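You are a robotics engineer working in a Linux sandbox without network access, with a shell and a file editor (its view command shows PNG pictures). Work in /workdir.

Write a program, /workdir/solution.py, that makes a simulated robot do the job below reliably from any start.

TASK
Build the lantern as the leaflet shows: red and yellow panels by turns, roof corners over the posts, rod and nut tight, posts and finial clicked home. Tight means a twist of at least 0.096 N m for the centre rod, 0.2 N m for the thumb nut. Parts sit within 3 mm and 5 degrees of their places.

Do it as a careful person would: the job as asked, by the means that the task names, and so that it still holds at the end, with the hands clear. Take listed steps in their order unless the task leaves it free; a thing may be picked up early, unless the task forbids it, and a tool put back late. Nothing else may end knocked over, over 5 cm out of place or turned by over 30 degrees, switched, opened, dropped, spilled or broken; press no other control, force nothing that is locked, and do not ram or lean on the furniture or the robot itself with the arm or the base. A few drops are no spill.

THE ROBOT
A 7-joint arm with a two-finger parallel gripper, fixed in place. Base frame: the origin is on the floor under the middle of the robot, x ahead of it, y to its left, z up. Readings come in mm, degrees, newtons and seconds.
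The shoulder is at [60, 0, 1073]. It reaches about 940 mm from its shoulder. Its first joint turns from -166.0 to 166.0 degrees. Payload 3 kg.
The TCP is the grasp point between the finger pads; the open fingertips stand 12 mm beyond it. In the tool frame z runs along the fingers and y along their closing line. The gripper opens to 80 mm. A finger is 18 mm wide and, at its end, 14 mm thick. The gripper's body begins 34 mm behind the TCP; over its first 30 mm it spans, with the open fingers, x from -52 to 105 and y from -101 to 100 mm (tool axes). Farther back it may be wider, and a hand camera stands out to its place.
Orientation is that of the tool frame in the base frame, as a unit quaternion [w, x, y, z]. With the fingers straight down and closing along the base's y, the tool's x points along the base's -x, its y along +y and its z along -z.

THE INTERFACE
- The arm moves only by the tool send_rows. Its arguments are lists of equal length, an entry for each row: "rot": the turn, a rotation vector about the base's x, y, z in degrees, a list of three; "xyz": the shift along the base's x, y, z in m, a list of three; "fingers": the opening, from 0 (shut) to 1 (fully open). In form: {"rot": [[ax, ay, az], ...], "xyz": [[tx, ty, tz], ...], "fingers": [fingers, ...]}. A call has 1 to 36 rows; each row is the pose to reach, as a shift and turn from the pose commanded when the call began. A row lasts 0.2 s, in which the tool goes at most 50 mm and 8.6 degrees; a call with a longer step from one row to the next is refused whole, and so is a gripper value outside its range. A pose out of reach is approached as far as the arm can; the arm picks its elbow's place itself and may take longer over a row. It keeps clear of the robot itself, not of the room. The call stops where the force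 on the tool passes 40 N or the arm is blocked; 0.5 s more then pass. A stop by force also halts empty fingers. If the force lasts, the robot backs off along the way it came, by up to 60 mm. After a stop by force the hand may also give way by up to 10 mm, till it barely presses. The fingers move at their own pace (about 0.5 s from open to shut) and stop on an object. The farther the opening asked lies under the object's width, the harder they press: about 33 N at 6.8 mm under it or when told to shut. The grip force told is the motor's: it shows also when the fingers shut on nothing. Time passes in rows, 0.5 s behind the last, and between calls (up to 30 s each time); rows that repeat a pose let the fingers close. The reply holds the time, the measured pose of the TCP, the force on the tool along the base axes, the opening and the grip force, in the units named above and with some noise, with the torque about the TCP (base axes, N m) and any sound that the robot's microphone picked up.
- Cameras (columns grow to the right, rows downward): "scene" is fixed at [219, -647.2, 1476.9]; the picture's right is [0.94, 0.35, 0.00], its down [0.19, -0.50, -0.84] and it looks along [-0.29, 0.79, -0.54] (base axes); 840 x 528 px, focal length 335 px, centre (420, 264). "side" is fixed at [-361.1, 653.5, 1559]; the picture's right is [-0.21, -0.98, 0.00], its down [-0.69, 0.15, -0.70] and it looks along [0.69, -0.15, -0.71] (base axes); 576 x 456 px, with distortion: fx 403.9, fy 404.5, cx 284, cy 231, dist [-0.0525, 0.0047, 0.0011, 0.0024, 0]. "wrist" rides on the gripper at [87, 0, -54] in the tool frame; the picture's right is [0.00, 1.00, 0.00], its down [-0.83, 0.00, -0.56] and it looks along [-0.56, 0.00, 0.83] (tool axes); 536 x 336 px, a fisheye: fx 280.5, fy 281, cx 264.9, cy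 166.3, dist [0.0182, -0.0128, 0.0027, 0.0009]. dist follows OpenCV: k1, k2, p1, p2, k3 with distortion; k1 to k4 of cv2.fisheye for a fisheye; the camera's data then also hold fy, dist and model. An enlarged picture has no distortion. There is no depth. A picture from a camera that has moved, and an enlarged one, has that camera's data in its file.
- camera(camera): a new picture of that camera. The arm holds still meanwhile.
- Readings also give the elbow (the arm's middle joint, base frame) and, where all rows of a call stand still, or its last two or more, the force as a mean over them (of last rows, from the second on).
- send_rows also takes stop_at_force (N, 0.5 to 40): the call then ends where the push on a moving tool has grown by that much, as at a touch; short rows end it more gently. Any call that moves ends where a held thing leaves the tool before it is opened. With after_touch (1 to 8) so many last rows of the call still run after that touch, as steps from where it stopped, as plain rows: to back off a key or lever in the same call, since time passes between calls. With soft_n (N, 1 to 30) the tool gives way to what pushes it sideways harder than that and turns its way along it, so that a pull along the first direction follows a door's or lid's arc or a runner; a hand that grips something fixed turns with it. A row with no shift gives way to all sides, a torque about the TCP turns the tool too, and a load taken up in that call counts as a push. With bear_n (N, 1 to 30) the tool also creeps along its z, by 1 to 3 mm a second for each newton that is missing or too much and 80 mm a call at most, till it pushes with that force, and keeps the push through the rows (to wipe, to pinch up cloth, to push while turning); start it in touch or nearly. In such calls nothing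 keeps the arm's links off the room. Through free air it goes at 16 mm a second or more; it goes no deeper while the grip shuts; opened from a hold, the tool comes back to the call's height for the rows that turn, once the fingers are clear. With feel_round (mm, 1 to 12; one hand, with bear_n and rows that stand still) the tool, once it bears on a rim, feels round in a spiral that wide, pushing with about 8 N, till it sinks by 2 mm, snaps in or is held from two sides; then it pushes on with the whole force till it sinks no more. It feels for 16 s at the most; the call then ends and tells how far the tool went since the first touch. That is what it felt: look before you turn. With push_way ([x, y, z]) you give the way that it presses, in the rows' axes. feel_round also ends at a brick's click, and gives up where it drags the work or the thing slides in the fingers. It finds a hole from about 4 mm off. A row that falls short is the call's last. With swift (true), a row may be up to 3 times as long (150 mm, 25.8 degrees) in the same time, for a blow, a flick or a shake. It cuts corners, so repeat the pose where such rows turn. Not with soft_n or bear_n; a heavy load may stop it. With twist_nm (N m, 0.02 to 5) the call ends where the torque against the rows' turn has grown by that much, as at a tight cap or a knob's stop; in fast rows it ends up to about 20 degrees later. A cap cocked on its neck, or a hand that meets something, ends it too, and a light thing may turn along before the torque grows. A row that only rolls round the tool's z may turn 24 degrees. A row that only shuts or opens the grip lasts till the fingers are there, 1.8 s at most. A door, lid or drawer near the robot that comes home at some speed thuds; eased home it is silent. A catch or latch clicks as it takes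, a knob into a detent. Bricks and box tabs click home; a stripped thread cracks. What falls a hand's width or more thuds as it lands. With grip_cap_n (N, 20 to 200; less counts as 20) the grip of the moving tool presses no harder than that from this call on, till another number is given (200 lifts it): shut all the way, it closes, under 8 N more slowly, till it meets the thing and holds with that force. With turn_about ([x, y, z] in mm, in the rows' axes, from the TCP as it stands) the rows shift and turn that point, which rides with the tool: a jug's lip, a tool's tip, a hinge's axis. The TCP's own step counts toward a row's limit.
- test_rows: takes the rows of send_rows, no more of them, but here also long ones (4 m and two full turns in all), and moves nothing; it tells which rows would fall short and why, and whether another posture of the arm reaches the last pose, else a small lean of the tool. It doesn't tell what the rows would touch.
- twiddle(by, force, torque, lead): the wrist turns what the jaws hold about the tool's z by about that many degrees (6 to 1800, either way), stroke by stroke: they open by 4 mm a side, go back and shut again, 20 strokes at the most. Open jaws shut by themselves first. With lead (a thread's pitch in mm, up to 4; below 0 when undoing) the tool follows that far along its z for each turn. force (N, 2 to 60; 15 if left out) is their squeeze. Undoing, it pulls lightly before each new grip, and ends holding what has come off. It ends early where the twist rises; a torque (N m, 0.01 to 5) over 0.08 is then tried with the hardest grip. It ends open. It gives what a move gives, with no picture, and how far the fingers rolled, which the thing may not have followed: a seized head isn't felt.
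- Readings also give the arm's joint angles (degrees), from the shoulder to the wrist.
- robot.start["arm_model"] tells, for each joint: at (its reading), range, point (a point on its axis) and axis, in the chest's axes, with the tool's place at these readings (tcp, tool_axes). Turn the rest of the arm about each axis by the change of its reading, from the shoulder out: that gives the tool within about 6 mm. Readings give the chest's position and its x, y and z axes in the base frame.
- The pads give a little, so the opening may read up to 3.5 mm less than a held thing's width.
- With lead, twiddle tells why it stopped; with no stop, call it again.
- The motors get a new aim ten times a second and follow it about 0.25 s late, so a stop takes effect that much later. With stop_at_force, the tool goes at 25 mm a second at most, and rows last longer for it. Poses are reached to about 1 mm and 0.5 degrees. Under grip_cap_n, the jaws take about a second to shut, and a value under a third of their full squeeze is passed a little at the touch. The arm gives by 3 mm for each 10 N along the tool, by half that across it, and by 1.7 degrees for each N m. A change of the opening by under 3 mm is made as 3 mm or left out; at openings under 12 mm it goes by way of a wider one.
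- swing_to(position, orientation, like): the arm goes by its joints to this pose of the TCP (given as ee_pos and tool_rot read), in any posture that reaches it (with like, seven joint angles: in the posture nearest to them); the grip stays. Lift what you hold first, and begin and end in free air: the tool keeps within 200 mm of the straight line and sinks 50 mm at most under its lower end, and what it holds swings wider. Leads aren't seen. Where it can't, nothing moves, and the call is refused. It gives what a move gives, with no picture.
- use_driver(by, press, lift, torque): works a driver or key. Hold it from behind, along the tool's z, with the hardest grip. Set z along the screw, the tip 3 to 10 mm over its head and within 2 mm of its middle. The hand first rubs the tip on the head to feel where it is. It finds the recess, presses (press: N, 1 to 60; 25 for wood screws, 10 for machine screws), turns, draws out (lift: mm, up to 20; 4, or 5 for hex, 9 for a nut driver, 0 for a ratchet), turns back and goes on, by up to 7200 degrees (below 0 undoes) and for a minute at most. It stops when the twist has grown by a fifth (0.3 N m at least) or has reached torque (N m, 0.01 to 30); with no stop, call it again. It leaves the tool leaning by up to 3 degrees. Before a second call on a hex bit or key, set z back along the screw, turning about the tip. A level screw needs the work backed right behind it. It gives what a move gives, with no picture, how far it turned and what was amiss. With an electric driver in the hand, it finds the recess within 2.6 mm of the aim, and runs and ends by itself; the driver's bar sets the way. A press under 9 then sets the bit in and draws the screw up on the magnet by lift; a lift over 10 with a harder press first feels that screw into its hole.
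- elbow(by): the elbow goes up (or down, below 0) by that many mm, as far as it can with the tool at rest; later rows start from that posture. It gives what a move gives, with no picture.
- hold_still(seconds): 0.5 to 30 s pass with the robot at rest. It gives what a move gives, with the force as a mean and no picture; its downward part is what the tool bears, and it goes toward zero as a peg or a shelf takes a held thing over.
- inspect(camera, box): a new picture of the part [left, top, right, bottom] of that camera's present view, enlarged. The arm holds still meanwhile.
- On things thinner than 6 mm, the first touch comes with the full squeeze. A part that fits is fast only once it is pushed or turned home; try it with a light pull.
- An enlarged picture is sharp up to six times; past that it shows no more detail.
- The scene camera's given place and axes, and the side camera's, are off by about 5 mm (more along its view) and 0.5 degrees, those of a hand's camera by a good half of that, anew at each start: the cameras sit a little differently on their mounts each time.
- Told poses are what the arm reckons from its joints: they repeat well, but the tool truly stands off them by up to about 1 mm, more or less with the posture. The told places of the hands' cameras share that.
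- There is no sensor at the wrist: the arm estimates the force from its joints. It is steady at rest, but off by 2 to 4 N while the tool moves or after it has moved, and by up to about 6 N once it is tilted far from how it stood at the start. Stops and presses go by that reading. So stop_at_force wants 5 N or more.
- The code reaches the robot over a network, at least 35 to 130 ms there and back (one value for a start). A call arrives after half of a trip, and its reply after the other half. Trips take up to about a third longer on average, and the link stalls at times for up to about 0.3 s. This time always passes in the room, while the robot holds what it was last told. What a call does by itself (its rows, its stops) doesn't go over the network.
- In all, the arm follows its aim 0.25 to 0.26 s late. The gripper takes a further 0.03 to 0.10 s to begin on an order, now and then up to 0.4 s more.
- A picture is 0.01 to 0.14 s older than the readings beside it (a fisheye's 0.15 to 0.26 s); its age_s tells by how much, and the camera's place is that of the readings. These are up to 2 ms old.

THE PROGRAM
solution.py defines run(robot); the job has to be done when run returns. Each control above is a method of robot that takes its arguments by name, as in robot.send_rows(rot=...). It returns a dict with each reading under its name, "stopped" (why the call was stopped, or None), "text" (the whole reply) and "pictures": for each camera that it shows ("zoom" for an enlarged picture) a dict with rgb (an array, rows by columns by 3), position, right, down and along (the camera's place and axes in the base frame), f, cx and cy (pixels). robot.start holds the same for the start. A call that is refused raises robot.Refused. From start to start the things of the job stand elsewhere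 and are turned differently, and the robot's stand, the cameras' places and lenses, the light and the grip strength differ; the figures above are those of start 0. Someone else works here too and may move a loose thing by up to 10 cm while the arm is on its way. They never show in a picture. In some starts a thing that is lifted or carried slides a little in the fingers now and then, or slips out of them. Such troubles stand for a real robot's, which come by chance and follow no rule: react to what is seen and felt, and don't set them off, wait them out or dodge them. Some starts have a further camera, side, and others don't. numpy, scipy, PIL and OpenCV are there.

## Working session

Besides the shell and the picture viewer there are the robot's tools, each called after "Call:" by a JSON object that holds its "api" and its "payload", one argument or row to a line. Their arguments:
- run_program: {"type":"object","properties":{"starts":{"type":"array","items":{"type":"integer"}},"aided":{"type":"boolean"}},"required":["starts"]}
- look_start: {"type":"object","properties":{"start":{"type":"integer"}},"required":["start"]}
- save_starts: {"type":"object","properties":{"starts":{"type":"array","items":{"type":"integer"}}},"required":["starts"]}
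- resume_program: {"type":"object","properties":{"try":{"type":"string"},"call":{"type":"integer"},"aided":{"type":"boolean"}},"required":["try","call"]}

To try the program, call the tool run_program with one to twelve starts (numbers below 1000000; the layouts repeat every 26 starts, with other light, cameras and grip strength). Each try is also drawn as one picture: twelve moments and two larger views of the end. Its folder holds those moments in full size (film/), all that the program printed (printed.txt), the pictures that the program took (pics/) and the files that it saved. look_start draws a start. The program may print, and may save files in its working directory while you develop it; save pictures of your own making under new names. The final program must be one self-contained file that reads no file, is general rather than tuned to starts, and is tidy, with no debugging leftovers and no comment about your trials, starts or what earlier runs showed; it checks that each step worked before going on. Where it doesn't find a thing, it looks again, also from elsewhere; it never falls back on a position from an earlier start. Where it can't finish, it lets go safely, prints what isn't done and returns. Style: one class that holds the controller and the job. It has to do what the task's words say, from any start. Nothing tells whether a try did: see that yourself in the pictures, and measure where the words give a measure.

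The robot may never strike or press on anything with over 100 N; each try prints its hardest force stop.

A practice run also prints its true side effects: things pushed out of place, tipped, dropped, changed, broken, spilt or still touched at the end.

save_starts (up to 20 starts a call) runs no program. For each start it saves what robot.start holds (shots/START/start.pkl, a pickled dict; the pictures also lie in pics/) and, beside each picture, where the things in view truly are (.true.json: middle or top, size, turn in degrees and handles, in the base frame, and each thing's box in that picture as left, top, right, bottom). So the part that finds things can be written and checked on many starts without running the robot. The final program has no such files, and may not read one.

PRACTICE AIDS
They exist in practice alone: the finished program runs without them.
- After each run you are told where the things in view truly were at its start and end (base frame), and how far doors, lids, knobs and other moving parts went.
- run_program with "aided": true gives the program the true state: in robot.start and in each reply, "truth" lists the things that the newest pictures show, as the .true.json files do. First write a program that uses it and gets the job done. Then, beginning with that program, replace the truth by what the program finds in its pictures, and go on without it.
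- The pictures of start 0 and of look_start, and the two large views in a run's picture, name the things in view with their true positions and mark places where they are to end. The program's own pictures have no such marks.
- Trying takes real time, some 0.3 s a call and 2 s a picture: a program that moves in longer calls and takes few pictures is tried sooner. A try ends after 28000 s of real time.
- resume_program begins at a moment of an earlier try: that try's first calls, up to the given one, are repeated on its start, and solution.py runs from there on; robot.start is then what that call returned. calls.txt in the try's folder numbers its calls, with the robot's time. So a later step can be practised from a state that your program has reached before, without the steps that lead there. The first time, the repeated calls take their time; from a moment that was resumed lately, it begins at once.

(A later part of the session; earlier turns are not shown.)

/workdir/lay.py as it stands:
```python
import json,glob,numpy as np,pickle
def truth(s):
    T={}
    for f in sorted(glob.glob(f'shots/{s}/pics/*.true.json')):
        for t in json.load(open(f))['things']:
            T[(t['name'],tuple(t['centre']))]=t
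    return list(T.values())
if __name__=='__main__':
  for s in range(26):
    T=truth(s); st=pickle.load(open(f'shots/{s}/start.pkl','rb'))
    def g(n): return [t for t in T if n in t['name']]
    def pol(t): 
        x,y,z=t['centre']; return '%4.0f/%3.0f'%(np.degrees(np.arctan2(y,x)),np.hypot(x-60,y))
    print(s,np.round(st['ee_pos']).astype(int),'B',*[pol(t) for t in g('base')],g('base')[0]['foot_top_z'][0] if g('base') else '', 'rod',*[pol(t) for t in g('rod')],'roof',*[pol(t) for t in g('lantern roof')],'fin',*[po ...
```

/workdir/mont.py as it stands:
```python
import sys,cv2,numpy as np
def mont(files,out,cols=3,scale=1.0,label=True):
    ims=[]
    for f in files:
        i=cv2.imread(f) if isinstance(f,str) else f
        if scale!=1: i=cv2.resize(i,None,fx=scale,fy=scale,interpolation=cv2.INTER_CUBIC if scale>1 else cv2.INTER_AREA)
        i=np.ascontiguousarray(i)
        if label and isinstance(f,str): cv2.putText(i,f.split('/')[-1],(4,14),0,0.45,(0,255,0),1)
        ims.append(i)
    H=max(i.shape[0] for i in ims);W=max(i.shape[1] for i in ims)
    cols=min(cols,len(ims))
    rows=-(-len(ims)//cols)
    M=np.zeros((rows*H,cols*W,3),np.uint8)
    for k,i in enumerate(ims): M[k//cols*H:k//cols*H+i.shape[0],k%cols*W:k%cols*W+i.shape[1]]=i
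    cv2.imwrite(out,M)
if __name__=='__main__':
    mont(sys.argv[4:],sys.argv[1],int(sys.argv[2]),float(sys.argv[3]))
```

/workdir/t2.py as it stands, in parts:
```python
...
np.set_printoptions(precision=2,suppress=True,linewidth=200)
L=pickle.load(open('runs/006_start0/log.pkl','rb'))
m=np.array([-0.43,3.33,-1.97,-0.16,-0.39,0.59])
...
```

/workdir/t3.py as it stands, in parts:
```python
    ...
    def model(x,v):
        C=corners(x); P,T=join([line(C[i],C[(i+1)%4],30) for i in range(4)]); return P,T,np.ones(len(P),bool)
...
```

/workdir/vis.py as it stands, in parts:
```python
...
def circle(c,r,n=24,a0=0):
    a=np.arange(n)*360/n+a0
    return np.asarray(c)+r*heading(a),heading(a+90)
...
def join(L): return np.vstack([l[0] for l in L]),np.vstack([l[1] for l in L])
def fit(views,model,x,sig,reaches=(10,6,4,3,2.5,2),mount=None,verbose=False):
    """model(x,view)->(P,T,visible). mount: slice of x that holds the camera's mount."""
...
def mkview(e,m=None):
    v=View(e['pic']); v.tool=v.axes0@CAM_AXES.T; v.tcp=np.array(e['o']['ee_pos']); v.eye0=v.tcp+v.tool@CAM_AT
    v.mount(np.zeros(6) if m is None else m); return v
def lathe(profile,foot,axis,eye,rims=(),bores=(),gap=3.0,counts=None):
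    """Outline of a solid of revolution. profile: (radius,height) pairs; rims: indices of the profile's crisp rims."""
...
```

View /workdir/v/a.png

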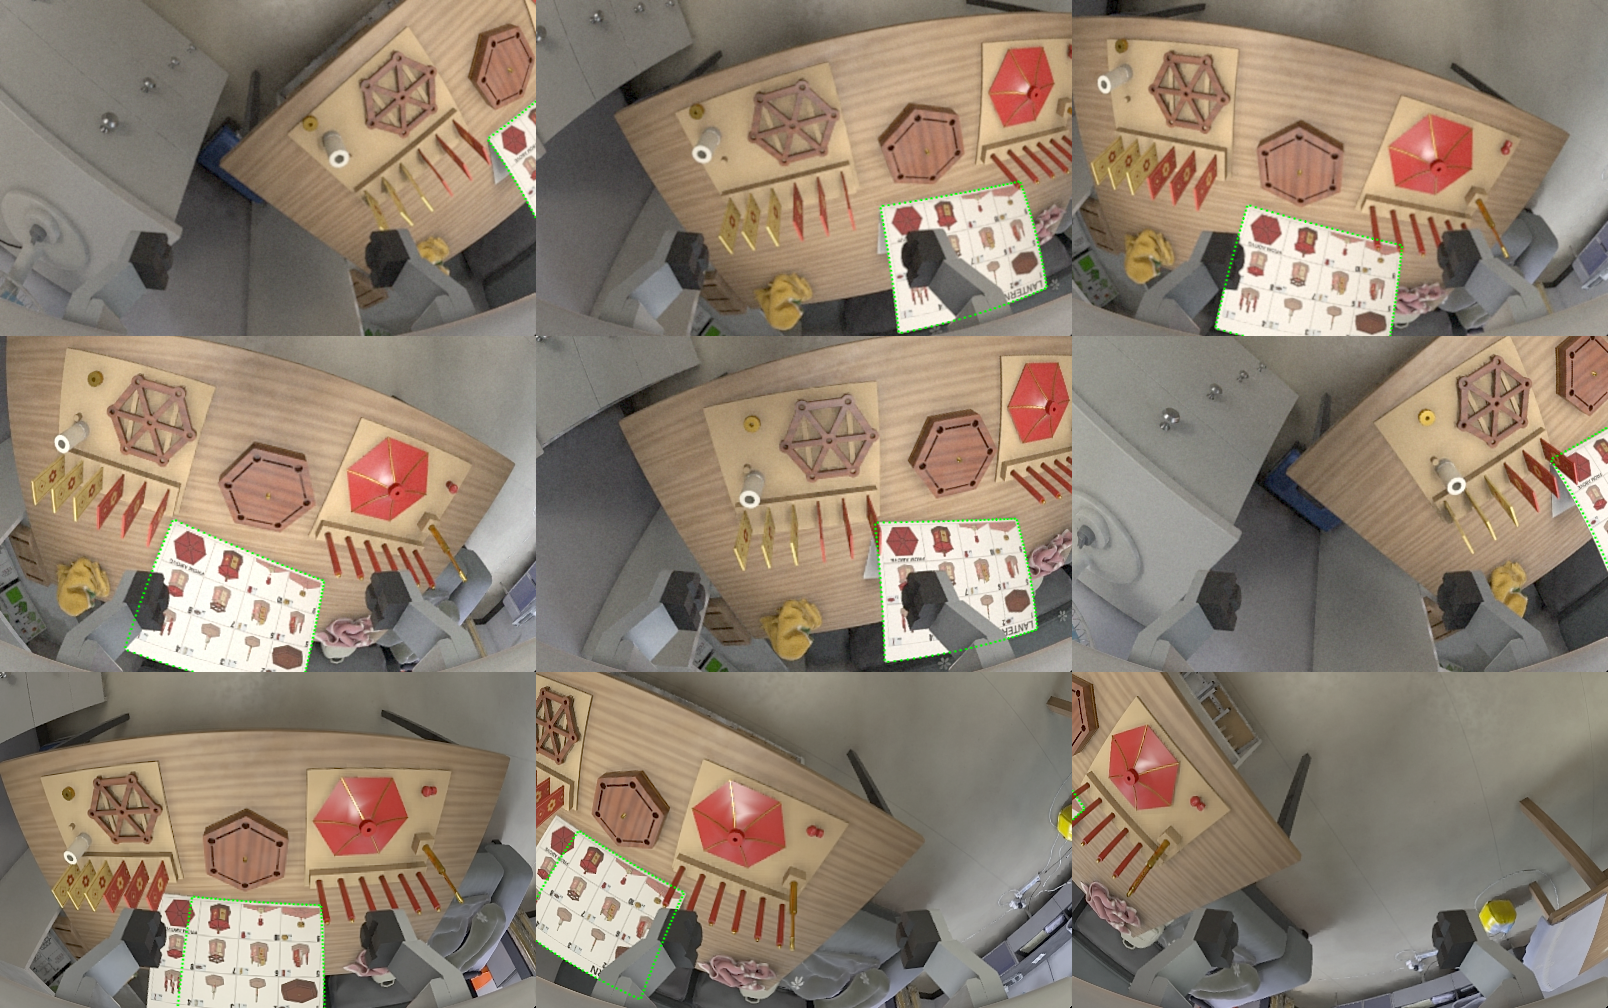

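```bash
cd /workdir && mkdir -p src && cat > src/a_geo.py <<'E'
"""Builds the six-sided lantern of the leaflet.

The wrist camera finds every part by its colour and measures it by fitting its outline.
Each part is then picked, measured again in the fingers, fitted, and checked in its place.
Lengths are in mm and angles in degrees; a pose is a 4 x 4 matrix.
"""
from types import SimpleNamespace

import cv2
import numpy as np
from numpy.linalg import inv, norm
from scipy.spatial.transform import Rotation

UP = np.array([0.0, 0.0, 1.0])


# ---------------------------------------------------------------- poses

def pose(at=(0, 0, 0), turn=(0, 0, 0)):
    """The pose at a place, turned by a rotation vector."""
    matrix = np.eye(4)
    matrix[:3, :3] = Rotation.from_rotvec(turn, degrees=True).as_matrix()
    matrix[:3, 3] = at
    return matrix


def turn_of(matrix):
    return Rotation.from_matrix(matrix[:3, :3]).as_rotvec(degrees=True)


def spin(angle):
    return pose(turn=(0, 0, angle))


def raised(matrix, height):
    return pose(height * UP) @ matrix


def moved(matrix, points):
    return np.asarray(points, float) @ matrix[:3, :3].T + matrix[:3, 3]


def unit(vector):
    return vector / (norm(vector, axis=-1, keepdims=True) + 1e-12)


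def heading(angle):
    angle = np.radians(angle)
    return np.stack([np.cos(angle), np.sin(angle), np.zeros_like(angle)], -1)


def bearing(vector):
    return np.degrees(np.arctan2(vector[1], vector[0]))


def tilt_of(matrix):
    return np.degrees(np.arccos(np.clip(matrix[2, 2], -1, 1)))


def apart(one, other):
    """The level distance between two poses."""
    return norm(one[:2, 3] - other[:2, 3])


def hand_pose(at, yaw=0, lean=0):
    """Fingers down, the camera looking along yaw; a lean above 0 lowers the camera's side."""
    return pose(at, (0, 0, yaw)) @ pose(turn=(0, 180 - lean, 0))


def ramp(value, low, high):
    return np.clip((value - low) / (high - low), 0, 1)


# ---------------------------------------------------------------- solids

def block(middle, size, turn=(0, 0, 0)):
    return pose(middle, turn), np.array(size) / 2, False


def drum(radius, low, high, at=(0, 0, 0)):
    return pose(at + UP * (low + high) / 2), np.array([radius, radius, (high - low) / 2]), True


def prism(radius, low, high):
    """A six-sided prism with a corner on x."""
    size = (radius, radius * 3 ** 0.5, high - low)
    return [block(UP * (low + high) / 2, size, (0, 0, angle)) for angle in (0, 60, 120)]


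def placed(matrix, solids):
    return [(matrix @ frame, half, is_round) for frame, half, is_round in solids]


def distances(points, solids):
    """How far each point lies outside the solids (below 0 inside)."""
    nearest = np.full(len(points), np.inf)
    for frame, half, is_round in solids:
        local = np.abs((points - frame[:3, 3]) @ frame[:3, :3])
        if is_round:
            over = np.stack([np.hypot(local[:, 0], local[:, 1]), local[:, 2]], 1) - half[1:]
        else:
            over = local - half
        gap = norm(np.maximum(over, 0), axis=1) + np.minimum(over.max(1), 0)
        nearest = np.minimum(nearest, gap)
    return nearest


def skin(solids, pitch):
    """Points spread over the faces of the solids."""
    points = []
    for frame, half, is_round in solids:
        steps = [np.linspace(-1, 1, int(2 * h / pitch) + 2) for h in half]
        grid = np.stack(np.meshgrid(*steps), -1).reshape(-1, 3)
        grid = grid[np.abs(grid).max(1) == 1]
        if is_round:
            grid[:, :2] /= np.maximum(norm(grid[:, :2], axis=1, keepdims=True), 1)
        points.append(moved(frame, grid * half))
    return np.vstack(points)


def hidden(eye, points, solids):
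    """Which points lie behind the solids, seen from the eye."""
    covered = np.zeros(len(points), bool)
    for frame, half, is_round in solids:
        half = half - 0.3
        start = (points - frame[:3, 3]) @ frame[:3, :3]
        way = (eye - points) @ frame[:3, :3] + 1e-9
        ends = (-half - start) / way, (half - start) / way
        enter, leave = np.minimum(*ends).max(1), np.maximum(*ends).min(1)
        if is_round:
            speed = (way[:, :2] ** 2).sum(1)
            middle = -(start * way)[:, :2].sum(1) / speed
            miss = ((start + middle[:, None] * way)[:, :2] ** 2).sum(1)
            chord = np.sqrt(np.maximum(half[0] ** 2 - miss, 0) / speed)
            enter, leave = np.maximum(enter, middle - chord), np.minimum(leave, middle + chord)
        covered |= np.maximum(enter, 0) < np.minimum(leave, 1)
    return covered


E
cat > src/b_shapes.py <<'E'
# ---------------------------------------------------------------- the hand and the parts

BASE_HEIGHT = 34.0
TRAY_HEIGHT = 8.0
SOCKET_CIRCLE = 78.0
GROOVE_CIRCLE = 67.55
CORNERS = range(0, 360, 60)

PALM = [block((0, 0, -49), (38, 202, 26)), block((0, 0, -88), (48, 202, 54)),
        block((-41, 0, -66), (24, 40, 36)), block((92, 0, -69), (26, 28, 24), (0, -34, 0)),
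        block((55, 0, -85), (62, 12, 10), (0, -24, 0))]
WRIST = [block((0, 0, -135), (76, 190, 40)), drum(48, -270, -115)]


def fingers(opening):
    return [solid for side in (-1, 1) for solid in (
        block((0, side * (opening / 2 + 7.3), 1), (18, 14.6, 21)),
        block((0, side * (opening / 2 + 13), -23), (21, 26, 28)))]


def line(start, end, pitch=4.0):
    """Points along an edge, each with the edge's direction."""
    start, end = np.array(start, float), np.array(end, float)
    count = max(2, int(norm(end - start) / pitch))
    share = (np.arange(count)[:, None] + 0.5) / count
    return np.hstack([start + share * (end - start), np.tile(unit(end - start), (count, 1))])


def ring(radius, height, at=(0, 0, 0), angles=np.arange(7.5, 360, 15)):
    return np.hstack([at + radius * heading(angles) + height * UP, heading(angles + 90)])


def loop(corners, pitch=4.0):
    return np.vstack([line(a, b, pitch) for a, b in zip(corners, np.roll(corners, -1, 0))])


def sixfold(edges):
    edges = np.vstack(edges)
    return np.vstack([np.hstack([moved(spin(a), edges[:, :3]), moved(spin(a), edges[:, 3:])]) for a in CORNERS])


def shape(colour, spins, solids=(), edges=(), profile=(), rims=()):
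    """A part's model, its foot at the origin. It looks the same when turned about z by any of
    the spins. A turned part gives its profile as (radius, height) and the indices of crisp rims."""
    spans = [(r0, h0, r1, h1) for (r0, h0), (r1, h1) in zip(profile, profile[1:]) if h1 - h0 >= 1]
    solids = [*solids, *(drum(min(r0, r1), h0, h1) for r0, h0, r1, h1 in spans)]
    points = skin(solids, 7)
    low, high = points.min(0), points.max(0)
    border = np.array([22, 22, 0])
    cloud = np.random.default_rng(0).uniform(low - border, high + border, (20000, 3))
    gap = distances(cloud, solids)
    return SimpleNamespace(
        colour=colour, spins=spins, solids=solids, spans=spans, skin=points,
        edges=np.vstack([*edges, *(ring(*profile[k]) for k in rims)]),
        inside=cloud[gap < -1][:96], around=cloud[(gap > 8) & (gap < 22)][:96],
        middle=(low + high) / 2, radius=norm(points - (low + high) / 2, axis=1).max())


def base_shape():
    groove = [(GROOVE_CIRCLE + x, y, BASE_HEIGHT) for x, y in ((-2.3, -28.5), (2.3, -28.5), (2.3, 28.5), (-2.3, 28.5))]
    side = line(98 * heading(0) + BASE_HEIGHT * UP, 98 * heading(60) + BASE_HEIGHT * UP, 8)
    socket = ring(7.75, BASE_HEIGHT, (SOCKET_CIRCLE, 0, 0))
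    return shape("wood", CORNERS, prism(98, 0, BASE_HEIGHT), [sixfold([side, socket, loop(moved(spin(30), groove), 6)])])


def frame_shape():
    solids = [block(5 * UP, (156, 10.5, 10), (0, 0, a)) for a in CORNERS[:3]] + [drum(14, 0, 10)]
    for a in CORNERS:
        solids += [block(GROOVE_CIRCLE * heading(a + 30) + 5 * UP, (14, 78, 10), (0, 0, a + 30)),
                   drum(12, 0, 10, SOCKET_CIRCLE * heading(a))]
    corner = (SOCKET_CIRCLE, 0, 0)
    edges = [ring(5.8, 10, corner), ring(12, 10, corner, np.linspace(-70, 70, 8))]
    for side in (-1, 1):
        bar = moved(spin(30), [(GROOVE_CIRCLE + 7 * side, y, 10) for y in (-25, 25)])
        edges += [line(*bar, 5), line((18, 5.25 * side, 10), (60, 5.25 * side, 10), 5)]
    return shape("wood", CORNERS, solids, [sixfold(edges), ring(5.5, 10)])


def roof_shape():
    solids = prism(104, 0, 7) + prism(75, 7, 13) + prism(50, 13, 21) + prism(30, 21, 30)
    eave = line(104 * heading(0) + 7 * UP, 104 * heading(60) + 7 * UP, 5)
    return shape("red", CORNERS, solids, [sixfold([eave]), ring(4.5, 48)], [(16, 34), (16, 48)], [1])


def panel_shape(colour):
    edges = [loop([(x, y, z) for x, z in ((-28, 0), (28, 0), (28, 132), (-28, 132))]) for y in (-2, 2)]
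    edges += [line((x, -2, z), (x, 2, z)) for x in (-28, 28) for z in (0, 132)]
    return shape(colour, (0, 180), [block(66 * UP, (56, 4, 132))], edges)


def leaflet_shape():
    corners = [(0, -210, 0), (300, -210, 0), (300, 210, 0), (0, 210, 0)]
    return shape("pale", (0,), [block((150, 0, -2), (300, 420, 4))], [loop(corners, 10)])


ROUND = range(0, 360, 15)
SHAPES = {
    "base": base_shape(),
    "rod": shape("brass", ROUND, profile=[(8, 0), (8, 109), (7, 110), (4, 110), (4, 198.5), (3, 200)], rims=[2, 4, 5]),
    "lamp": shape("pale", ROUND, edges=[ring(9.4, 74.5)], profile=[(19, 0), (19, 18), (18, 18), (18, 74.5)], rims=[0, 1, 3]),
    "post": shape("red", ROUND, profile=[(7.5, 0), (7.5, 134), (4, 134), (4, 141.5), (2, 144)], rims=[0, 1, 3]),
    "red panel": panel_shape("red"),
    "yellow panel": panel_shape("yellow"),
    "frame": frame_shape(),
    "roof": roof_shape(),
    "nut": shape("brass", ROUND, edges=[ring(4.3, 13)], profile=[(14.7, 0), (14.7, 12.5)], rims=[0, 1]),
    "finial": shape("red", ROUND, edges=[ring(4.2, 0)], rims=[0, 1, 6],
                    profile=[(9, 0), (9, 10), (6, 13.5), (11.5, 19), (11.5, 25), (8, 29.5), (3.8, 33)]),
    "leaflet": leaflet_shape(),
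}


def outline(model, eye):
    """The model's edges and, where it is turned, its contour from an eye in the model's axes."""
    edges, toward = [model.edges], unit(eye * (1, 1, 0))
    for r0, h0, r1, h1 in model.spans:
        cosine = (r0 + (r1 - r0) * (eye[2] - h0) / (h1 - h0)) / (norm(eye[:2]) + 1e-9)
        for side in (-1, 1) if abs(cosine) < 1 else ():
            out = cosine * toward + side * np.sqrt(1 - cosine ** 2) * np.cross(UP, toward)
            edges.append(line(r0 * out + h0 * UP, r1 * out + h1 * UP, min(3.0, max(1.0, (h1 - h0) / 10))))
    return np.vstack(edges)


E
cat > src/c_sight.py <<'E'
# ---------------------------------------------------------------- pictures

LENS = pose((87, 0, -54.3), (0, -34.21, 0)) @ spin(90)


def project(view, points):
    """The pixels at which a view shows the points."""
    x, y, z = np.moveaxis((points - view.camera[:3, 3]) @ view.camera[:3, :3], -1, 0)
    if view.fisheye is None:
        scale = 1 / np.maximum(z, 1.0)
    else:
        off_axis = np.hypot(x, y) + 1e-9
        angle = np.arctan2(off_axis, z)
        scale = angle * np.polyval([*view.fisheye[::-1], 1], angle ** 2) / off_axis
    return np.stack([x * scale, y * scale], -1) * view.focal + view.centre


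def within(view, pixels, border=3):
    return ((pixels > border) & (pixels < np.array(view.image.shape[1::-1]) - 1 - border)).all(-1)


def sample(image, pixels):
    """The image's values at a table of pixels."""
    pixels = pixels.astype(np.float32)
    return cv2.remap(image, pixels[..., 0], pixels[..., 1], cv2.INTER_LINEAR, borderMode=cv2.BORDER_REPLICATE)


def tint(image):
    """Redness and yellowness, free of brightness."""
    level = np.log(image + 4)
    return level[..., :2] - level[..., 1:]


def likeness(view, colour):
    """How well each pixel matches a colour, from 0 to 1; below 0 where the fingers are."""
    if colour not in view.colours:
        red, yellow = np.moveaxis(tint(view.image) - view.cast, -1, 0)
        match = {
            "red": lambda: ramp(red, 0.45, 0.7) * ramp(red - yellow, 0, 0.25),
            "brass": lambda: ramp(yellow, 0.55, 0.85) * ramp(yellow - red, 0.1, 0.3),
            "yellow": lambda: ramp(yellow, 0.42, 0.55) * ramp(yellow - red, 0.15, 0.3) * ramp(yellow, 1.3, 1.0),
            "wood": lambda: ramp(red, 0.26, 0.34) * ramp(red, 0.8, 0.62) * ramp(yellow, 0.52, 0.4),
            "pale": lambda: ramp(red, 0.18, 0.12) * ramp(view.image[..., 1], 45, 70),
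        }[colour]().astype(np.float32)
        for finger in view.hand[:4]:
            hull = cv2.convexHull(np.clip(project(view, skin([finger], 30)), -9999, 9999).astype(np.int32))
            cv2.fillConvexPoly(match, hull, -1)
        view.colours[colour] = match
    return view.colours[colour]


def colour_share(views, colour, points):
    """For each row of points, the mean likeness to a colour and how many of them were seen."""
    total = seen = 0
    for view in views:
        pixels = project(view, points)
        match = likeness(view, colour)
        column, row = np.moveaxis(np.clip(pixels + 0.5, 0, np.array(match.shape[::-1]) - 1).astype(int), -1, 0)
        value = np.where(within(view, pixels), match[row, column], -1)
        total, seen = total + np.maximum(value, 0).sum(-1), seen + (value >= 0).sum(-1)
    return total / np.maximum(seen, 1), seen / points.shape[-2]


def edge_profiles(view, pixels, normals, reach):
    """Across each expected edge: the offsets, the steepness and the contrast at them."""
    offsets = np.arange(-reach - 1, reach + 1.1, 0.5)
    across = pixels[:, None] + offsets[:, None] * normals[:, None]
    along = normals[:, None, ::-1] * (1, -1)
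    values = sum(sample(view.image, across + step * along) for step in (-1.5, 0, 1.5)) / 3
    slope = values[:, 2:] - values[:, :-2]
    relative = slope / (values[:, 1:-1] + 12)
    shade = relative.mean(2, keepdims=True)
    contrast = np.sqrt(shade[..., 0] ** 2 + 4 * ((relative - shade) ** 2).sum(2))
    return offsets[1:-1], norm(slope, axis=2), contrast


def nearest_edges(offsets, steepness, contrast):
    """For each profile, the offset of the edge that it shows and the trust in it."""
    before, here, after = steepness[:, :-2], steepness[:, 1:-1], steepness[:, 2:]
    offsets, contrast = offsets[1:-1], contrast[:, 1:-1]
    merit = np.sqrt(contrast) * np.exp(-0.8 * (offsets / offsets[-1]) ** 2) * ((here >= before) & (here > after))
    best = np.arange(len(merit)), merit.argmax(1)
    fine = 0.25 * (before - after)[best] / np.minimum((before - 2 * here + after)[best], -1e-6)
    return offsets[best[1]] + np.clip(fine, -0.5, 0.5), ramp(contrast[best], 0.02, 0.07) * (merit[best] > 0)


def fit_outline(views, model, start, spread, about=None, others=(), mount_spread=(0,) * 6):
    """Moves a model until its outline lies on the edges that the views show.

    spread: how far off the start may be, as a shift and a turn in the axes of the pose `about`.
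    others: solids that may hide it. mount_spread: the same for the camera on its mount.
    Gives the pose, the share of the outline that was found, and the camera's correction."""
    about = pose(start[:3, 3]) if about is None else about
    spread = np.array([*spread, *mount_spread], float)
    free = np.nonzero(spread)[0]
    dice = np.random.default_rng(0)

    def where(state):
        return about @ pose(state[:3], state[3:6]) @ inv(about) @ start

    def shown(state, view, points):
        mount = view.mount @ pose(state[6:9], state[9:]) @ inv(view.mount)
        return project(view, moved(inv(mount) @ where(state), points))

    def measure(state, scatter):
        rows, part = [], where(state)
        for view in views:
            eye = view.camera[:3, 3]
            edges = outline(model, moved(inv(part), eye))
            edges = edges[within(view, shown(state, view, edges[:, :3]))]
            edges = edges[~hidden(eye, moved(part, edges[:, :3]), [*placed(part, model.solids), *view.hand, *others])]
            if len(edges):
                pixels = shown(state, view, edges[:, :3])
                normals = unit(shown(state, view, edges[:, :3] + 0.2 * edges[:, 3:]) - pixels)[:, ::-1] * (-1, 1)
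                slopes = [((shown(state + 0.01 * np.eye(12)[k], view, edges[:, :3]) - pixels) * normals).sum(1) / 0.01
                          for k in free]
                rows.append((view, pixels, normals, np.stack(slopes, 1)))
        if sum(len(row[1]) for row in rows) < 12:
            return None
        slopes = np.vstack([row[3] for row in rows])
        reach = int(np.clip(2.5 * np.percentile(norm(slopes * scatter, axis=1), 80), 3, 90))
        profiles = [edge_profiles(*row[:3], reach) for row in rows]
        return slopes, profiles[0][0], np.vstack([p[1] for p in profiles]), np.vstack([p[2] for p in profiles])

    state, support = np.zeros(12), 0.0
    for share in (1, 0.4, 0.15, 0, 0, 0):
        found = measure(state, share * spread[free])
        if found is None:
            return SimpleNamespace(pose=start, support=0.0, mount=np.eye(4))
        slopes, offsets, steepness, contrast = found
        if share:
            merit = cv2.GaussianBlur(contrast / (contrast + 0.08), (0, 0), offsets[-1] / 12, sigmaY=0.01)
            steps = dice.normal(size=(1500, len(free))) * share * spread[free] * dice.uniform(0.3, 1.2, (1500, 1))
            index = np.clip((steps @ slopes.T - offsets[0]) * 2 + 0.5, 0, len(offsets) - 1).astype(int)
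            straying = (((state[free] + steps) / spread[free]) ** 2).sum(1)
            state[free] += steps[(merit[np.arange(len(merit)), index].mean(1) - 0.002 * straying).argmax()]
            continue
        miss, trust = nearest_edges(offsets, steepness, contrast)
        step = np.zeros(len(free))
        for _ in range(6):
            weighted = slopes.T * trust / (1 + ((miss - slopes @ step) / 1.0) ** 2) ** 2 / 4
            step = np.linalg.solve(weighted @ slopes + np.diag(spread[free] ** -2),
                                   weighted @ miss - state[free] / spread[free] ** 2)
        state[free] += step
        support = np.mean((np.abs(miss - slopes @ step) < 1.2) & (trust > 0.3))
    return SimpleNamespace(pose=where(state), support=support, mount=pose(state[6:9], state[9:]))


def colour_places(views, model, rests, places, count):
    """The poses, a rest shifted to one of the places, that best match the model's colour."""
    scored = []
    for rest in rests:
        kept, inside, around = places, moved(rest, model.inside), moved(rest, model.around)
        for points, limit in ((3, 12000), (12, 1500), (96, 200)):
            share, seen = colour_share(views, model.colour, kept[:, None] + inside[:points])
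            if points > 3:
                share -= 0.8 * colour_share(views, model.colour, kept[:, None] + around[:points])[0]
            share *= np.minimum(seen, 1)
            best = np.argsort(-share)[:limit]
            kept, share = kept[best], share[best]
        scored += [(value, place, rest) for value, place in zip(share, kept) if value > 0.08]
    chosen, spacing = [], 0.6 * min(model.radius, 40)
    for _, place, rest in sorted(scored, key=lambda entry: -entry[0]):
        candidate = rest.copy()
        candidate[:3, 3] += place
        if len(chosen) < count and all(norm(moved(candidate - other, model.middle)) > spacing for other in chosen):
            chosen.append(candidate)
    return chosen


E
cat > t4.py <<'E'
import pickle,time,sys
exec(open('src/a_geo.py').read()+open('src/b_shapes.py').read()+open('src/c_sight.py').read())
from lay import truth
from mont import mont
np.set_printoptions(precision=1,suppress=True,linewidth=200)
def mk(e,mount=np.eye(4)):
    p=e['pic']; cam=np.eye(4); cam[:3,:3]=Rotation.from_matrix(np.stack([p['right'],p['down'],p['along']],1)).as_matrix()
    q=e['o']['tool_rot']; tool=np.eye(4); tool[:3,:3]=Rotation.from_quat([*q[1:],q[0]]).as_matrix(); tool[:3,3]=e['o']['ee_pos']
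    m=tool@LENS; cam[:3,3]=m[:3,3]
    if e['kind']!='zoom': m=cam
    cam=m@mount@inv(m)@cam
    return SimpleNamespace(camera=cam,mount=m@mount,tool=tool,image=cv2.GaussianBlur(p['rgb'].astype(np.float32),(0,0),0.8),rgb=p['rgb'],focal=np.array([p['f'],p.get('fy',p['f'])]),centre=np.array([p['cx'],p['cy']])-0.5,fisheye=p['dist'] if p.get('model')=='fisheye' else None,colours={},cast=np.zeros(2),hand=placed(tool,fingers(e['o']['gripper_width'])+PALM[:1]))
def draw(v,items,scale=1,others=()):
    im=cv2.resize(np.clip((v.rgb[:,:,::-1]/255.)**0.7*255,0,255).astype(np.uint8),None,fx=scale,fy=scale,interpolation=cv2.INTER_CUBIC)
    for m,T in items:
        P=moved(T,outline(m,moved(inv(T),v.camera[:3,3]))[:,:3]); P=P[~hidden(v.camera[:3,3],P,[*placed(T,m.solids),*v.hand,*others])]
        for p in project(v,P):
            if np.all(np.abs(p)<5000): cv2.circle(im,tuple(int(a) for a in ((p+0.5)*scale-0.5)*16),9,(0,255,0),-1,cv2.LINE_AA,4)
    return im
if __name__=='__main__':
  g=np.stack(np.meshgrid(np.arange(-300,1000,4.),np.arange(-700,1000,4.),[0.]),-1).reshape(-1,3); r=np.hypot(g[:,0]-60,g[:,1]); G=g[(r>350)&(r<950)]
  for s in map(int,sys.argv[1:]):
    V=[mk(e) for e in pickle.load(open(f'runs/015_start{s}/log.pkl','rb'))]
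    T=truth(s); items=[]
    for kind,name,rests,n in [('base','base',[pose((0,0,740),(0,0,a)) for a in range(0,60,10)],3),('leaflet','x',[pose((0,0,742),(0,0,a))@pose(turn=(0,-60,0)) for a in range(-20,80,8)],3),
        ('rod','rod',[pose((0,0,748))],3),('lamp','lamp',[pose((0,0,748))],4),('nut','nut',[pose((0,0,748))],4),('post','post',[pose((0,0,748))],10),
        ('red panel','red panel',[pose((0,0,748),(0,0,a)) for a in range(0,180,10)],6),('yellow panel','yellow panel',[pose((0,0,748),(0,0,a)) for a in range(0,180,10)],6),
        ('frame','frame',[pose((0,0,754.5),(0,0,a)) for a in range(0,60,6)],3),('roof','lantern roof',[pose((0,0,748),(0,0,a)) for a in range(0,60,10)],3),('finial','finial',[pose((0,0,748))],4)]:
        t0=time.time(); m=SHAPES[kind]; C=colour_places(V,m,rests,G,n); t1=time.time(); line_=[]
        for c in C:
            f=fit_outline(V,m,c,(4,4,2,0,0,4) if kind!='leaflet' else (15,15,2,0,0,4)); mid=moved(f.pose,m.middle)
            d=min([norm(mid[:2]-t['centre'][:2]) for t in T if name in t['name']]+[999])
            a=colour_share(V,m.colour,moved(f.pose,m.inside)[None])[0][0]; b=colour_share(V,m.colour,moved(f.pose,m.around)[None])[0][0]
            line_.append('%3.0f:%.2f/%.2f/%.2f'%(d,f.support,a,b))
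            if f.support*a>0.4: items.append((m,f.pose))
        print(s,'%-12s %.1f %.1f'%(kind,t1-t0,time.time()-t1),*line_)
    mont([draw(v,items,1.5) for v in V[1:]],'v/a.png',2,1)
E
python3 t4.py 0
```

```text
0 base         3.0 0.4   6:0.84/0.96/0.22  14:0.42/0.93/0.23   7:0.83/0.96/0.20
0 leaflet      5.9 0.1 999:0.59/0.77/0.09 999:0.95/0.81/0.09 999:0.95/0.81/0.09
0 rod          0.5 0.2   9:0.80/0.54/0.08  25:0.46/0.44/0.07 837:0.24/0.30/0.03
0 lamp         0.4 0.2 517:0.36/0.98/0.44 385:0.11/0.92/0.47 718:0.28/1.00/0.59 693:0.35/1.00/0.68
0 nut          0.4 0.2   6:0.82/0.95/0.00   6:0.83/0.95/0.00   5:0.86/0.96/0.00   7:0.77/0.94/0.00
0 post         0.5 0.6 149:0.83/0.71/0.12  61:0.56/0.72/0.13 100:0.73/0.72/0.13   9:0.76/0.74/0.18  52:0.76/0.68/0.15  55:0.70/0.69/0.18  10:0.82/0.62/0.16 549:0.45/0.63/0.14  30:0.57/0.54/0.16   6:0.71/0.53/0.14
0 red panel    8.7 0.3 644:0.42/0.73/0.12 410:0.52/0.61/0.12 459:0.46/0.58/0.11 509:0.52/0.68/0.13 359:0.46/0.66/0.09 591:0.49/0.71/0.18
0 yellow panel 7.9 0.4   8:0.71/0.86/0.26   3:0.65/0.82/0.37   9:0.71/0.83/0.37  26:0.42/0.65/0.21  21:0.53/0.77/0.34  33:0.54/0.76/0.41
0 frame        5.4 1.4   5:0.79/0.94/0.01 270:0.41/0.97/0.52 272:0.40/0.95/0.54
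0 roof         3.2 0.8   6:0.48/0.90/0.53  38:0.38/0.80/0.29  38:0.30/0.83/0.32
0 finial       0.7 0.6   6:0.61/0.77/0.05 278:0.56/0.74/0.21  16:0.54/0.68/0.12 250:0.50/0.95/0.45
```

```bash
cd /workdir && python3 - <<'E'
s=open('src/c_sight.py').read()
a=s.index('def likeness'); b=s.index('def edge_profiles')
s=s[:a]+'''def likeness(views, colour, masked=()):
    """Each view with how well its pixels match a colour, from 0 to 1; -1 on the fingers and the masked solids."""
    maps = []
    for view in views:
        red, yellow = np.moveaxis(tint(view.image) - view.cast, -1, 0)
        match = {
            "red": ramp(red, 0.45, 0.7) * ramp(red - yellow, 0, 0.25),
            "brass": ramp(yellow, 0.55, 0.85) * ramp(yellow - red, 0.1, 0.3),
            "yellow": ramp(yellow, 0.42, 0.55) * ramp(yellow - red, 0.15, 0.3) * ramp(yellow, 1.3, 1.0),
            "wood": ramp(red, 0.26, 0.34) * ramp(red, 0.8, 0.62) * ramp(yellow, 0.52, 0.4),
            "pale": ramp(red + yellow, 0.48, 0.36) * ramp(view.image[..., 1], 45, 70),
            "warm": ramp(red + yellow, 0.3, 0.4),
        }[colour].astype(np.float32)
        for solid in [*view.hand[:4], *masked]:
            pixels = np.clip(project(view, skin([solid], 20)), -9999, 9999)
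            cv2.fillConvexPoly(match, cv2.convexHull(pixels.round().astype(np.int32)), -1)
        maps.append((view, match))
    return maps


def colour_share(maps, points):
    """For each row of points, their mean likeness, lessened where they were hardly seen."""
    total = seen = 0
    for view, match in maps:
        pixels = project(view, points)
        column, row = np.moveaxis(np.clip(pixels + 0.5, 0, np.array(match.shape[::-1]) - 1).astype(int), -1, 0)
        value = np.where(within(view, pixels), match[row, column], -1)
        total, seen = total + np.maximum(value, 0).sum(-1), seen + (value >= 0).sum(-1)
    return total / np.maximum(seen, 0.4 * len(maps) * points.shape[-2])


'''+s[b:]
a=s.index('def colour_places')
s=s[:a]+'''def colour_places(maps, model, rests, places, count):
    """The poses, each a rest shifted to one of the places, that best match the model's colour."""
    scored = []
    for rest in rests:
        kept, inside, around = places, moved(rest, model.inside), moved(rest, model.around)
        for points, limit in ((3, 8000), (12, 1500), (96, 300)):
            share = colour_share(maps, kept[:, None] + inside[:points])
            if points > 3:
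                share -= 0.8 * colour_share(maps, kept[:, None] + around[:points])
            best = np.argsort(-share)[:limit]
            kept, share = kept[best], share[best]
        scored += [(value, place, rest) for value, place in zip(share, kept) if value > 0.08]
    chosen, spacing = [], 0.6 * min(model.radius, 40)
    for _, place, rest in sorted(scored, key=lambda entry: -entry[0]):
        candidate = rest.copy()
        candidate[:3, 3] += place
        if len(chosen) < count and all(norm(moved(candidate - other, model.middle)) > spacing for other in chosen):
            chosen.append(candidate)
    return chosen


'''
open('src/c_sight.py','w').write(s)
s=open('t4.py').read()
a=s.index("if __name__")
s=s[:a]+'''if __name__=='__main__':
  g=np.stack(np.meshgrid(np.arange(-300,1000,4.),np.arange(-700,1000,4.),[0.]),-1).reshape(-1,3); r=np.hypot(g[:,0]-60,g[:,1]); G0=g[(r>350)&(r<950)]
  for s in map(int,sys.argv[1:]):
    L=pickle.load(open(f'runs/015_start{s}/log.pkl','rb')); T=truth(s); B=[t for t in T if 'base' in t['name']][0]; az=bearing(np.array(B['centre'])-[60,0,0])
    L=[e for e in L if abs(bearing(np.array(e['o']['ee_pos'])-[60,0,0])-az)<50]
    V=[mk(e) for e in L]; f=fit_outline(V,SHAPES['base'],pose(B['centre'][:2]+[740],(0,0,B['yaw'])),(0.3,0.3,0.3,0,0,1),mount_spread=(3,3,3,.5,.5,.5)); V=[mk(e,f.mount) for e in L]
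    G=G0[colour_share(likeness(V,'warm'),G0[:,None]+40*heading(np.arange(0,360,45))+740*UP)>0.35]
    items=[]; print(s,len(V),len(G),f.support)
    for kind,name,rests,n in [('base','base',[pose((0,0,740),(0,0,a)) for a in range(0,60,10)],1),('leaflet','x',[pose((0,0,742),(0,0,a))@pose(turn=(0,-60,0)) for a in range(-20,80,8)],1),
        ('frame','frame',[pose((0,0,754.5),(0,0,a)) for a in range(0,60,6)],1),('roof','lantern roof',[pose((0,0,748),(0,0,a)) for a in range(0,60,10)],1),
        ('rod','rod',[pose((0,0,748))],1),('lamp','lamp',[pose((0,0,748))],1),('post','post',[pose((0,0,748))],6),
        ('red panel','red panel',[pose((0,0,748),(0,0,a)) for a in range(0,180,10)],3),('yellow panel','yellow panel',[pose((0,0,748),(0,0,a)) for a in range(0,180,10)],3),
        ('nut','nut',[pose((0,0,748))],1),('finial','finial',[pose((0,0,748))]+[pose((0,0,757),(0,0,a))@pose(turn=(0,83,0)) for a in range(0,360,30)],1)]:
        t0=time.time(); m=SHAPES[kind]; others=[so for mm,TT in items for so in placed(TT,mm.solids)]
        maps=likeness(V,m.colour,[so for mm,TT in items if mm.colour==m.colour and mm is not SHAPES['leaflet'] for so in placed(TT,mm.solids)])
        C=colour_places(maps,m,rests,G[distances(G+750*UP,others)>0],2*n+3); t1=time.time(); R=[]
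        for c in C:
            f=fit_outline(V,m,c,(15,15,2,0,0,4) if kind=='leaflet' else (3,3,1,0,0,8) if kind=='finial' else (8,8,1,0,0,4) if kind in('roof','base') else (4,4,1,0,0,4),others=others); mid=moved(f.pose,m.middle)
            d=min([norm(mid[:2]-t['centre'][:2]) for t in T if name in t['name']]+[999])
            a=colour_share(maps,moved(f.pose,m.inside)); b=colour_share(maps,moved(f.pose,m.around))
            R.append((f.support*(a-0.5*b),d,f,a,b,mid))
        R.sort(key=lambda r:-r[0]); K=[]
        for r in R:
            if all(norm(r[5]-k[5])>15 for k in K): K.append(r)
        items+=[(m,k[2].pose) for k in K[:n]]
        print('  %-12s %.1f %.1f'%(kind,t1-t0,time.time()-t1),*[('| ' if i==n else '')+'%.0f:%.2f(%.2f)'%(k[1],k[0],k[2].support) for i,k in enumerate(K[:n+1])])
    mont([draw(v,items,1.5) for v in V],'v/a.png',2,1)
'''
open('t4.py','w').write(s)
E
python3 t4.py 20 13 0
```

```text
20 3 37809 0.921455938697318
  base         1.5 0.6 0:0.75(0.92)
  leaflet      2.7 0.2 999:0.81(0.98) | 999:0.52(0.72)
  frame        1.7 0.6 1:0.80(0.89) | 79:0.26(0.54)
  roof         1.1 0.4 1:0.57(0.94) | 51:0.19(0.31)
  rod          0.3 0.4 3:0.61(0.87) | 858:0.24(0.53)
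  lamp         0.3 0.3 3:0.77(0.96) | 616:0.50(0.79)
  post         0.3 1.2 3:0.59(0.78) 150:0.54(0.82) 2:0.53(0.81) 99:0.53(0.80) 50:0.53(0.82) 1:0.51(0.81) | 499:0.34(0.62)
  red panel    3.3 0.8 2:0.37(0.69) 30:0.34(0.59) 1:0.34(0.61) | 11:0.28(0.46)
  yellow panel 3.4 0.8 9:0.46(0.73) 10:0.41(0.61) 22:0.35(0.60) | 23:0.34(0.57)
  nut          0.4 0.4 1:0.94(0.94) | 999:0.22(0.35)
  finial       2.5 0.4 1:0.81(0.87) | 703:0.48(0.70)
13 3 40806 0.9013409961685823
  base         1.1 0.4 0:0.79(0.91) | 21:0.35(0.43)
  leaflet      2.4 0.2 999:0.78(0.97) | 999:0.48(0.65)
  frame        1.8 0.7 1:0.78(0.92) | 78:0.21(0.49)
  roof         1.2 0.4 1:0.33(0.53) | 42:0.32(0.49)
  rod          0.3 0.4 0:0.45(0.77) | 27:0.26(0.50)
  lamp         0.3 0.4 0:0.73(0.88) | 296:0.30(0.46)
  post         0.3 1.2 149:0.55(0.82) 50:0.55(0.85) 2:0.54(0.81) 99:0.52(0.78) 0:0.50(0.81) 1:0.40(0.71) | 498:0.35(0.54)
  red panel    3.4 0.9 0:0.45(0.72) 1:0.42(0.66) 0:0.41(0.63) | 30:0.30(0.53)
  yellow panel 3.4 0.8 3:0.60(0.76) 8:0.47(0.67) 10:0.37(0.55) | 21:0.37(0.56)
  nut          0.4 0.3 0:0.94(0.96)
  finial       2.6 0.5 1:0.68(0.78) | 611:0.46(0.64)
0 3 39859 0.907088122605364
  base         1.1 0.5 0:0.79(0.90) | 261:0.18(0.39)
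  leaflet      2.5 0.2 999:0.81(0.98) | 999:0.43(0.57)
  frame        1.9 0.6 1:0.80(0.85) | 77:0.22(0.47)
  roof         1.2 0.5 43:0.36(0.53) | 1:0.31(0.49)
  rod          0.3 0.4 4:0.42(0.82) | 867:0.22(0.54)
  lamp         0.3 0.4 1:0.75(0.90) | 27:0.28(0.40)
  post         0.3 1.3 99:0.54(0.82) 150:0.54(0.82) 0:0.52(0.82) 49:0.49(0.79) 65:0.48(0.69) 3:0.46(0.79) | 6:0.42(0.78)
  red panel    3.5 0.8 3:0.38(0.62) 2:0.37(0.63) 628:0.31(0.46) | 617:0.30(0.57)
  yellow panel 3.3 0.8 10:0.43(0.59) 9:0.42(0.63) 46:0.34(0.53) | 21:0.31(0.49)
  nut          0.4 0.3 1:0.90(0.94) | 267:0.00(0.00)
  finial       2.4 0.5 3:0.70(0.78) | 257:0.40(0.50)
```

View /workdir/v/a.png

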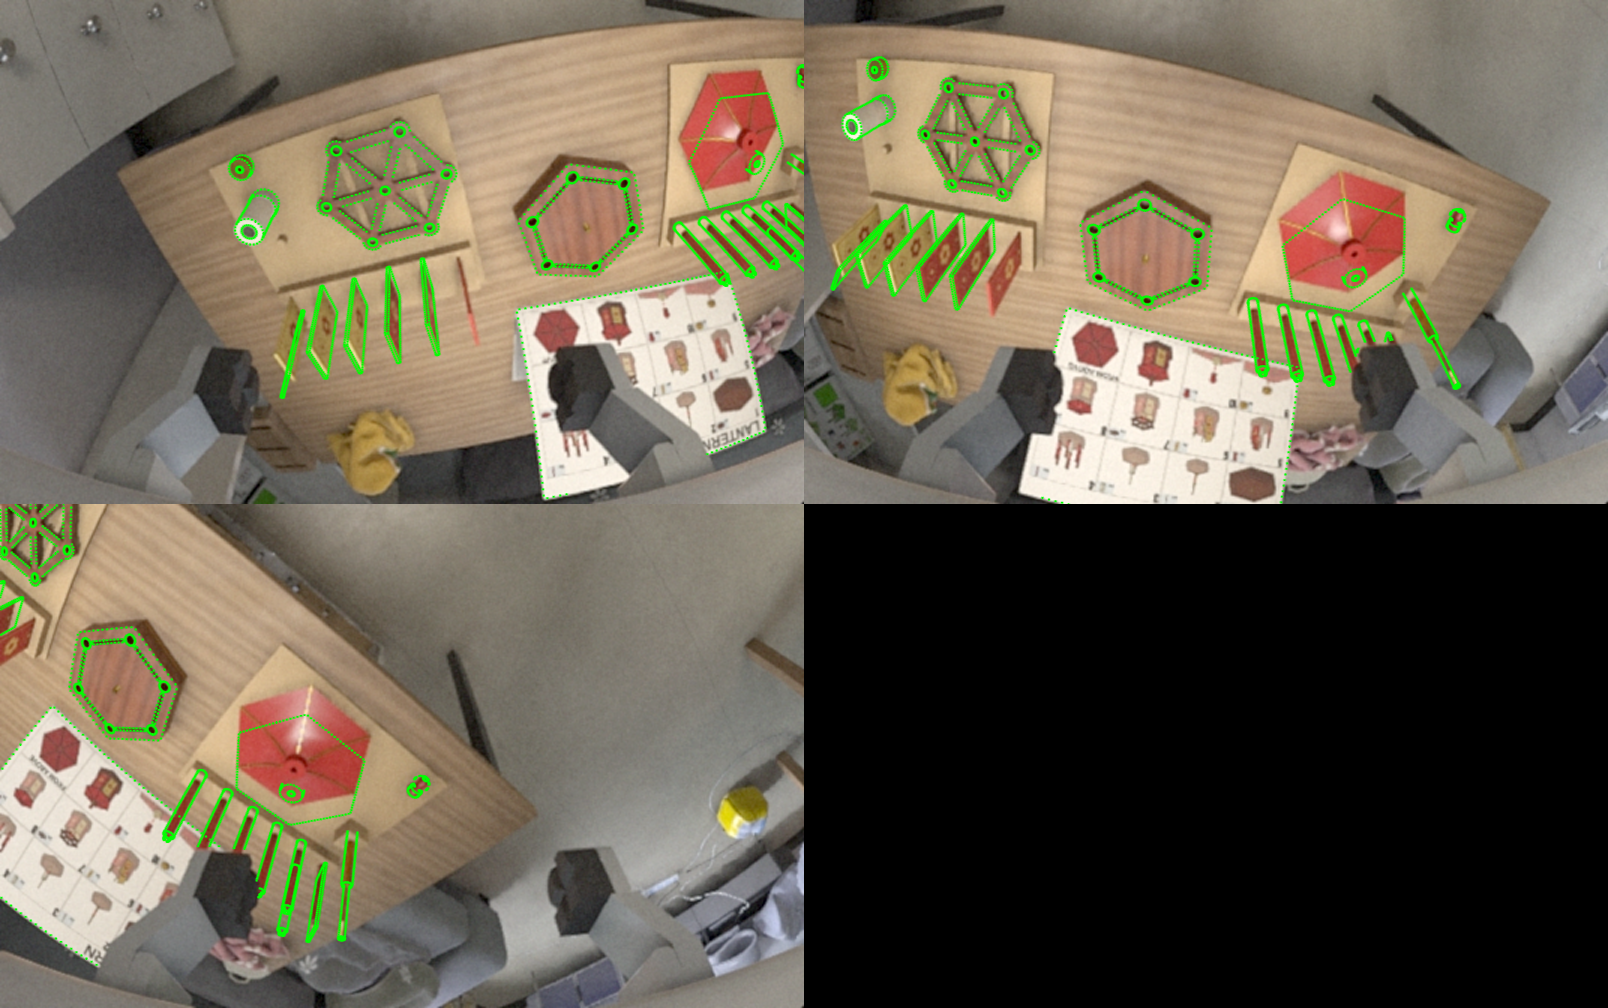

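```bash
cd /workdir && cat > t5.py <<'E'
import pickle
from vis import *
from mont import mont
np.set_printoptions(precision=1,suppress=True,linewidth=200)
L=pickle.load(open('runs/006_start0/log.pkl','rb'))
m=np.array([-0.43,3.33,-1.97,-0.16,-0.39,0.59])
def VV(tag,k='zoom'): return [mkview(e,m) for e in L if e['kind']==k and e['tag']==tag]
out=[]
def go(tag,model,x,sig,re=(14,10,8,6,4,3,2,2),V=None):
    V=V or VV(tag); x,q,sd=fit(V,model,x,sig,re,verbose=True); print(tag,x)
    for v in V:
        P,T,ok=model(x,v); out.append(draw(v,P,ok,1))
def boxm(c,yaw):
    def f(x,v):
        a,b,h=x; C=[np.array(c)+i*a/2*heading(yaw)+j*b/2*heading(yaw+90) for i,j in ((-1,-1),(1,-1),(1,1),(-1,1))]
        P,T=join([line(C[i]+h*UP,C[(i+1)%4]+h*UP,20) for i in range(4)]+[line(C[i],C[(i+1)%4],20) for i in range(4)])
        return P,T,np.r_[np.ones(80,bool),np.repeat([np.cross(C[(i+1)%4]-C[i],UP)@(v.eye-C[i])>0 for i in range(4)],20)]
    return f
go('rod',boxm([137,793,748],44),[36,36,24],[5,5,5])
go('post',boxm([277.8,769,748],44),[36,300,20],[8,15,5],V=VV('post')+VV('roof')[:1]+VV('rod')[:1])
go('panel',boxm([686,326,748],47),[76,300,16],[8,15,5],V=VV('panel')+VV('frame')[:1])
def fin(x,v):
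    ax=np.sin(np.radians(x[4]))*heading(x[3])+np.cos(np.radians(x[4]))*UP
    r0,h1,r2,h2,r3,h3,h4,r5,H,rb,r6,h6=x[5:]
    return lathe([(r0,0),(r0,h1),(r2,h2),(r6,h6),(r3,h3),(r3,h4),(r5,H)],x[:3]-16.5*ax,ax,v.eye,(0,1,6),[(rb,0)],counts=[10,4,4,4,4,8])
V=VV('finial')
best=None
for yaw in (-135,-45,45,135):
    x,q,sd=fit(V,fin,[34,696,759,yaw,83,9,10,6,13.5,11.5,20,24,3.8,33,4.2,10,17],[3,3,1,10,3]+[0]*12,(20,14,10,6,4,3))
    if best is None or q>best[0]: best=q,x
go('finial',fin,best[1],[1,1,1,3,3]+[1.5]*12,(5,4,3,3,2,2))
mont(out,'v/a.png',4,0.8)
E
python3 t5.py
```

```text
fit q 0.63 rms 0.61
rod [39.8 38.3 28.1]
fit q 0.74 rms 0.63
post [ 40.6 291.5  21.2]
fit q 0.40 rms 0.62
panel [ 75.4 299.4  18.8]
fit q 0.70 rms 0.55
finial [ 34.6 697.  758.   45.8  80.3   8.9  10.1   5.7  13.1  11.9  19.8  24.8   3.3  33.    4.4  10.   17.1]
```

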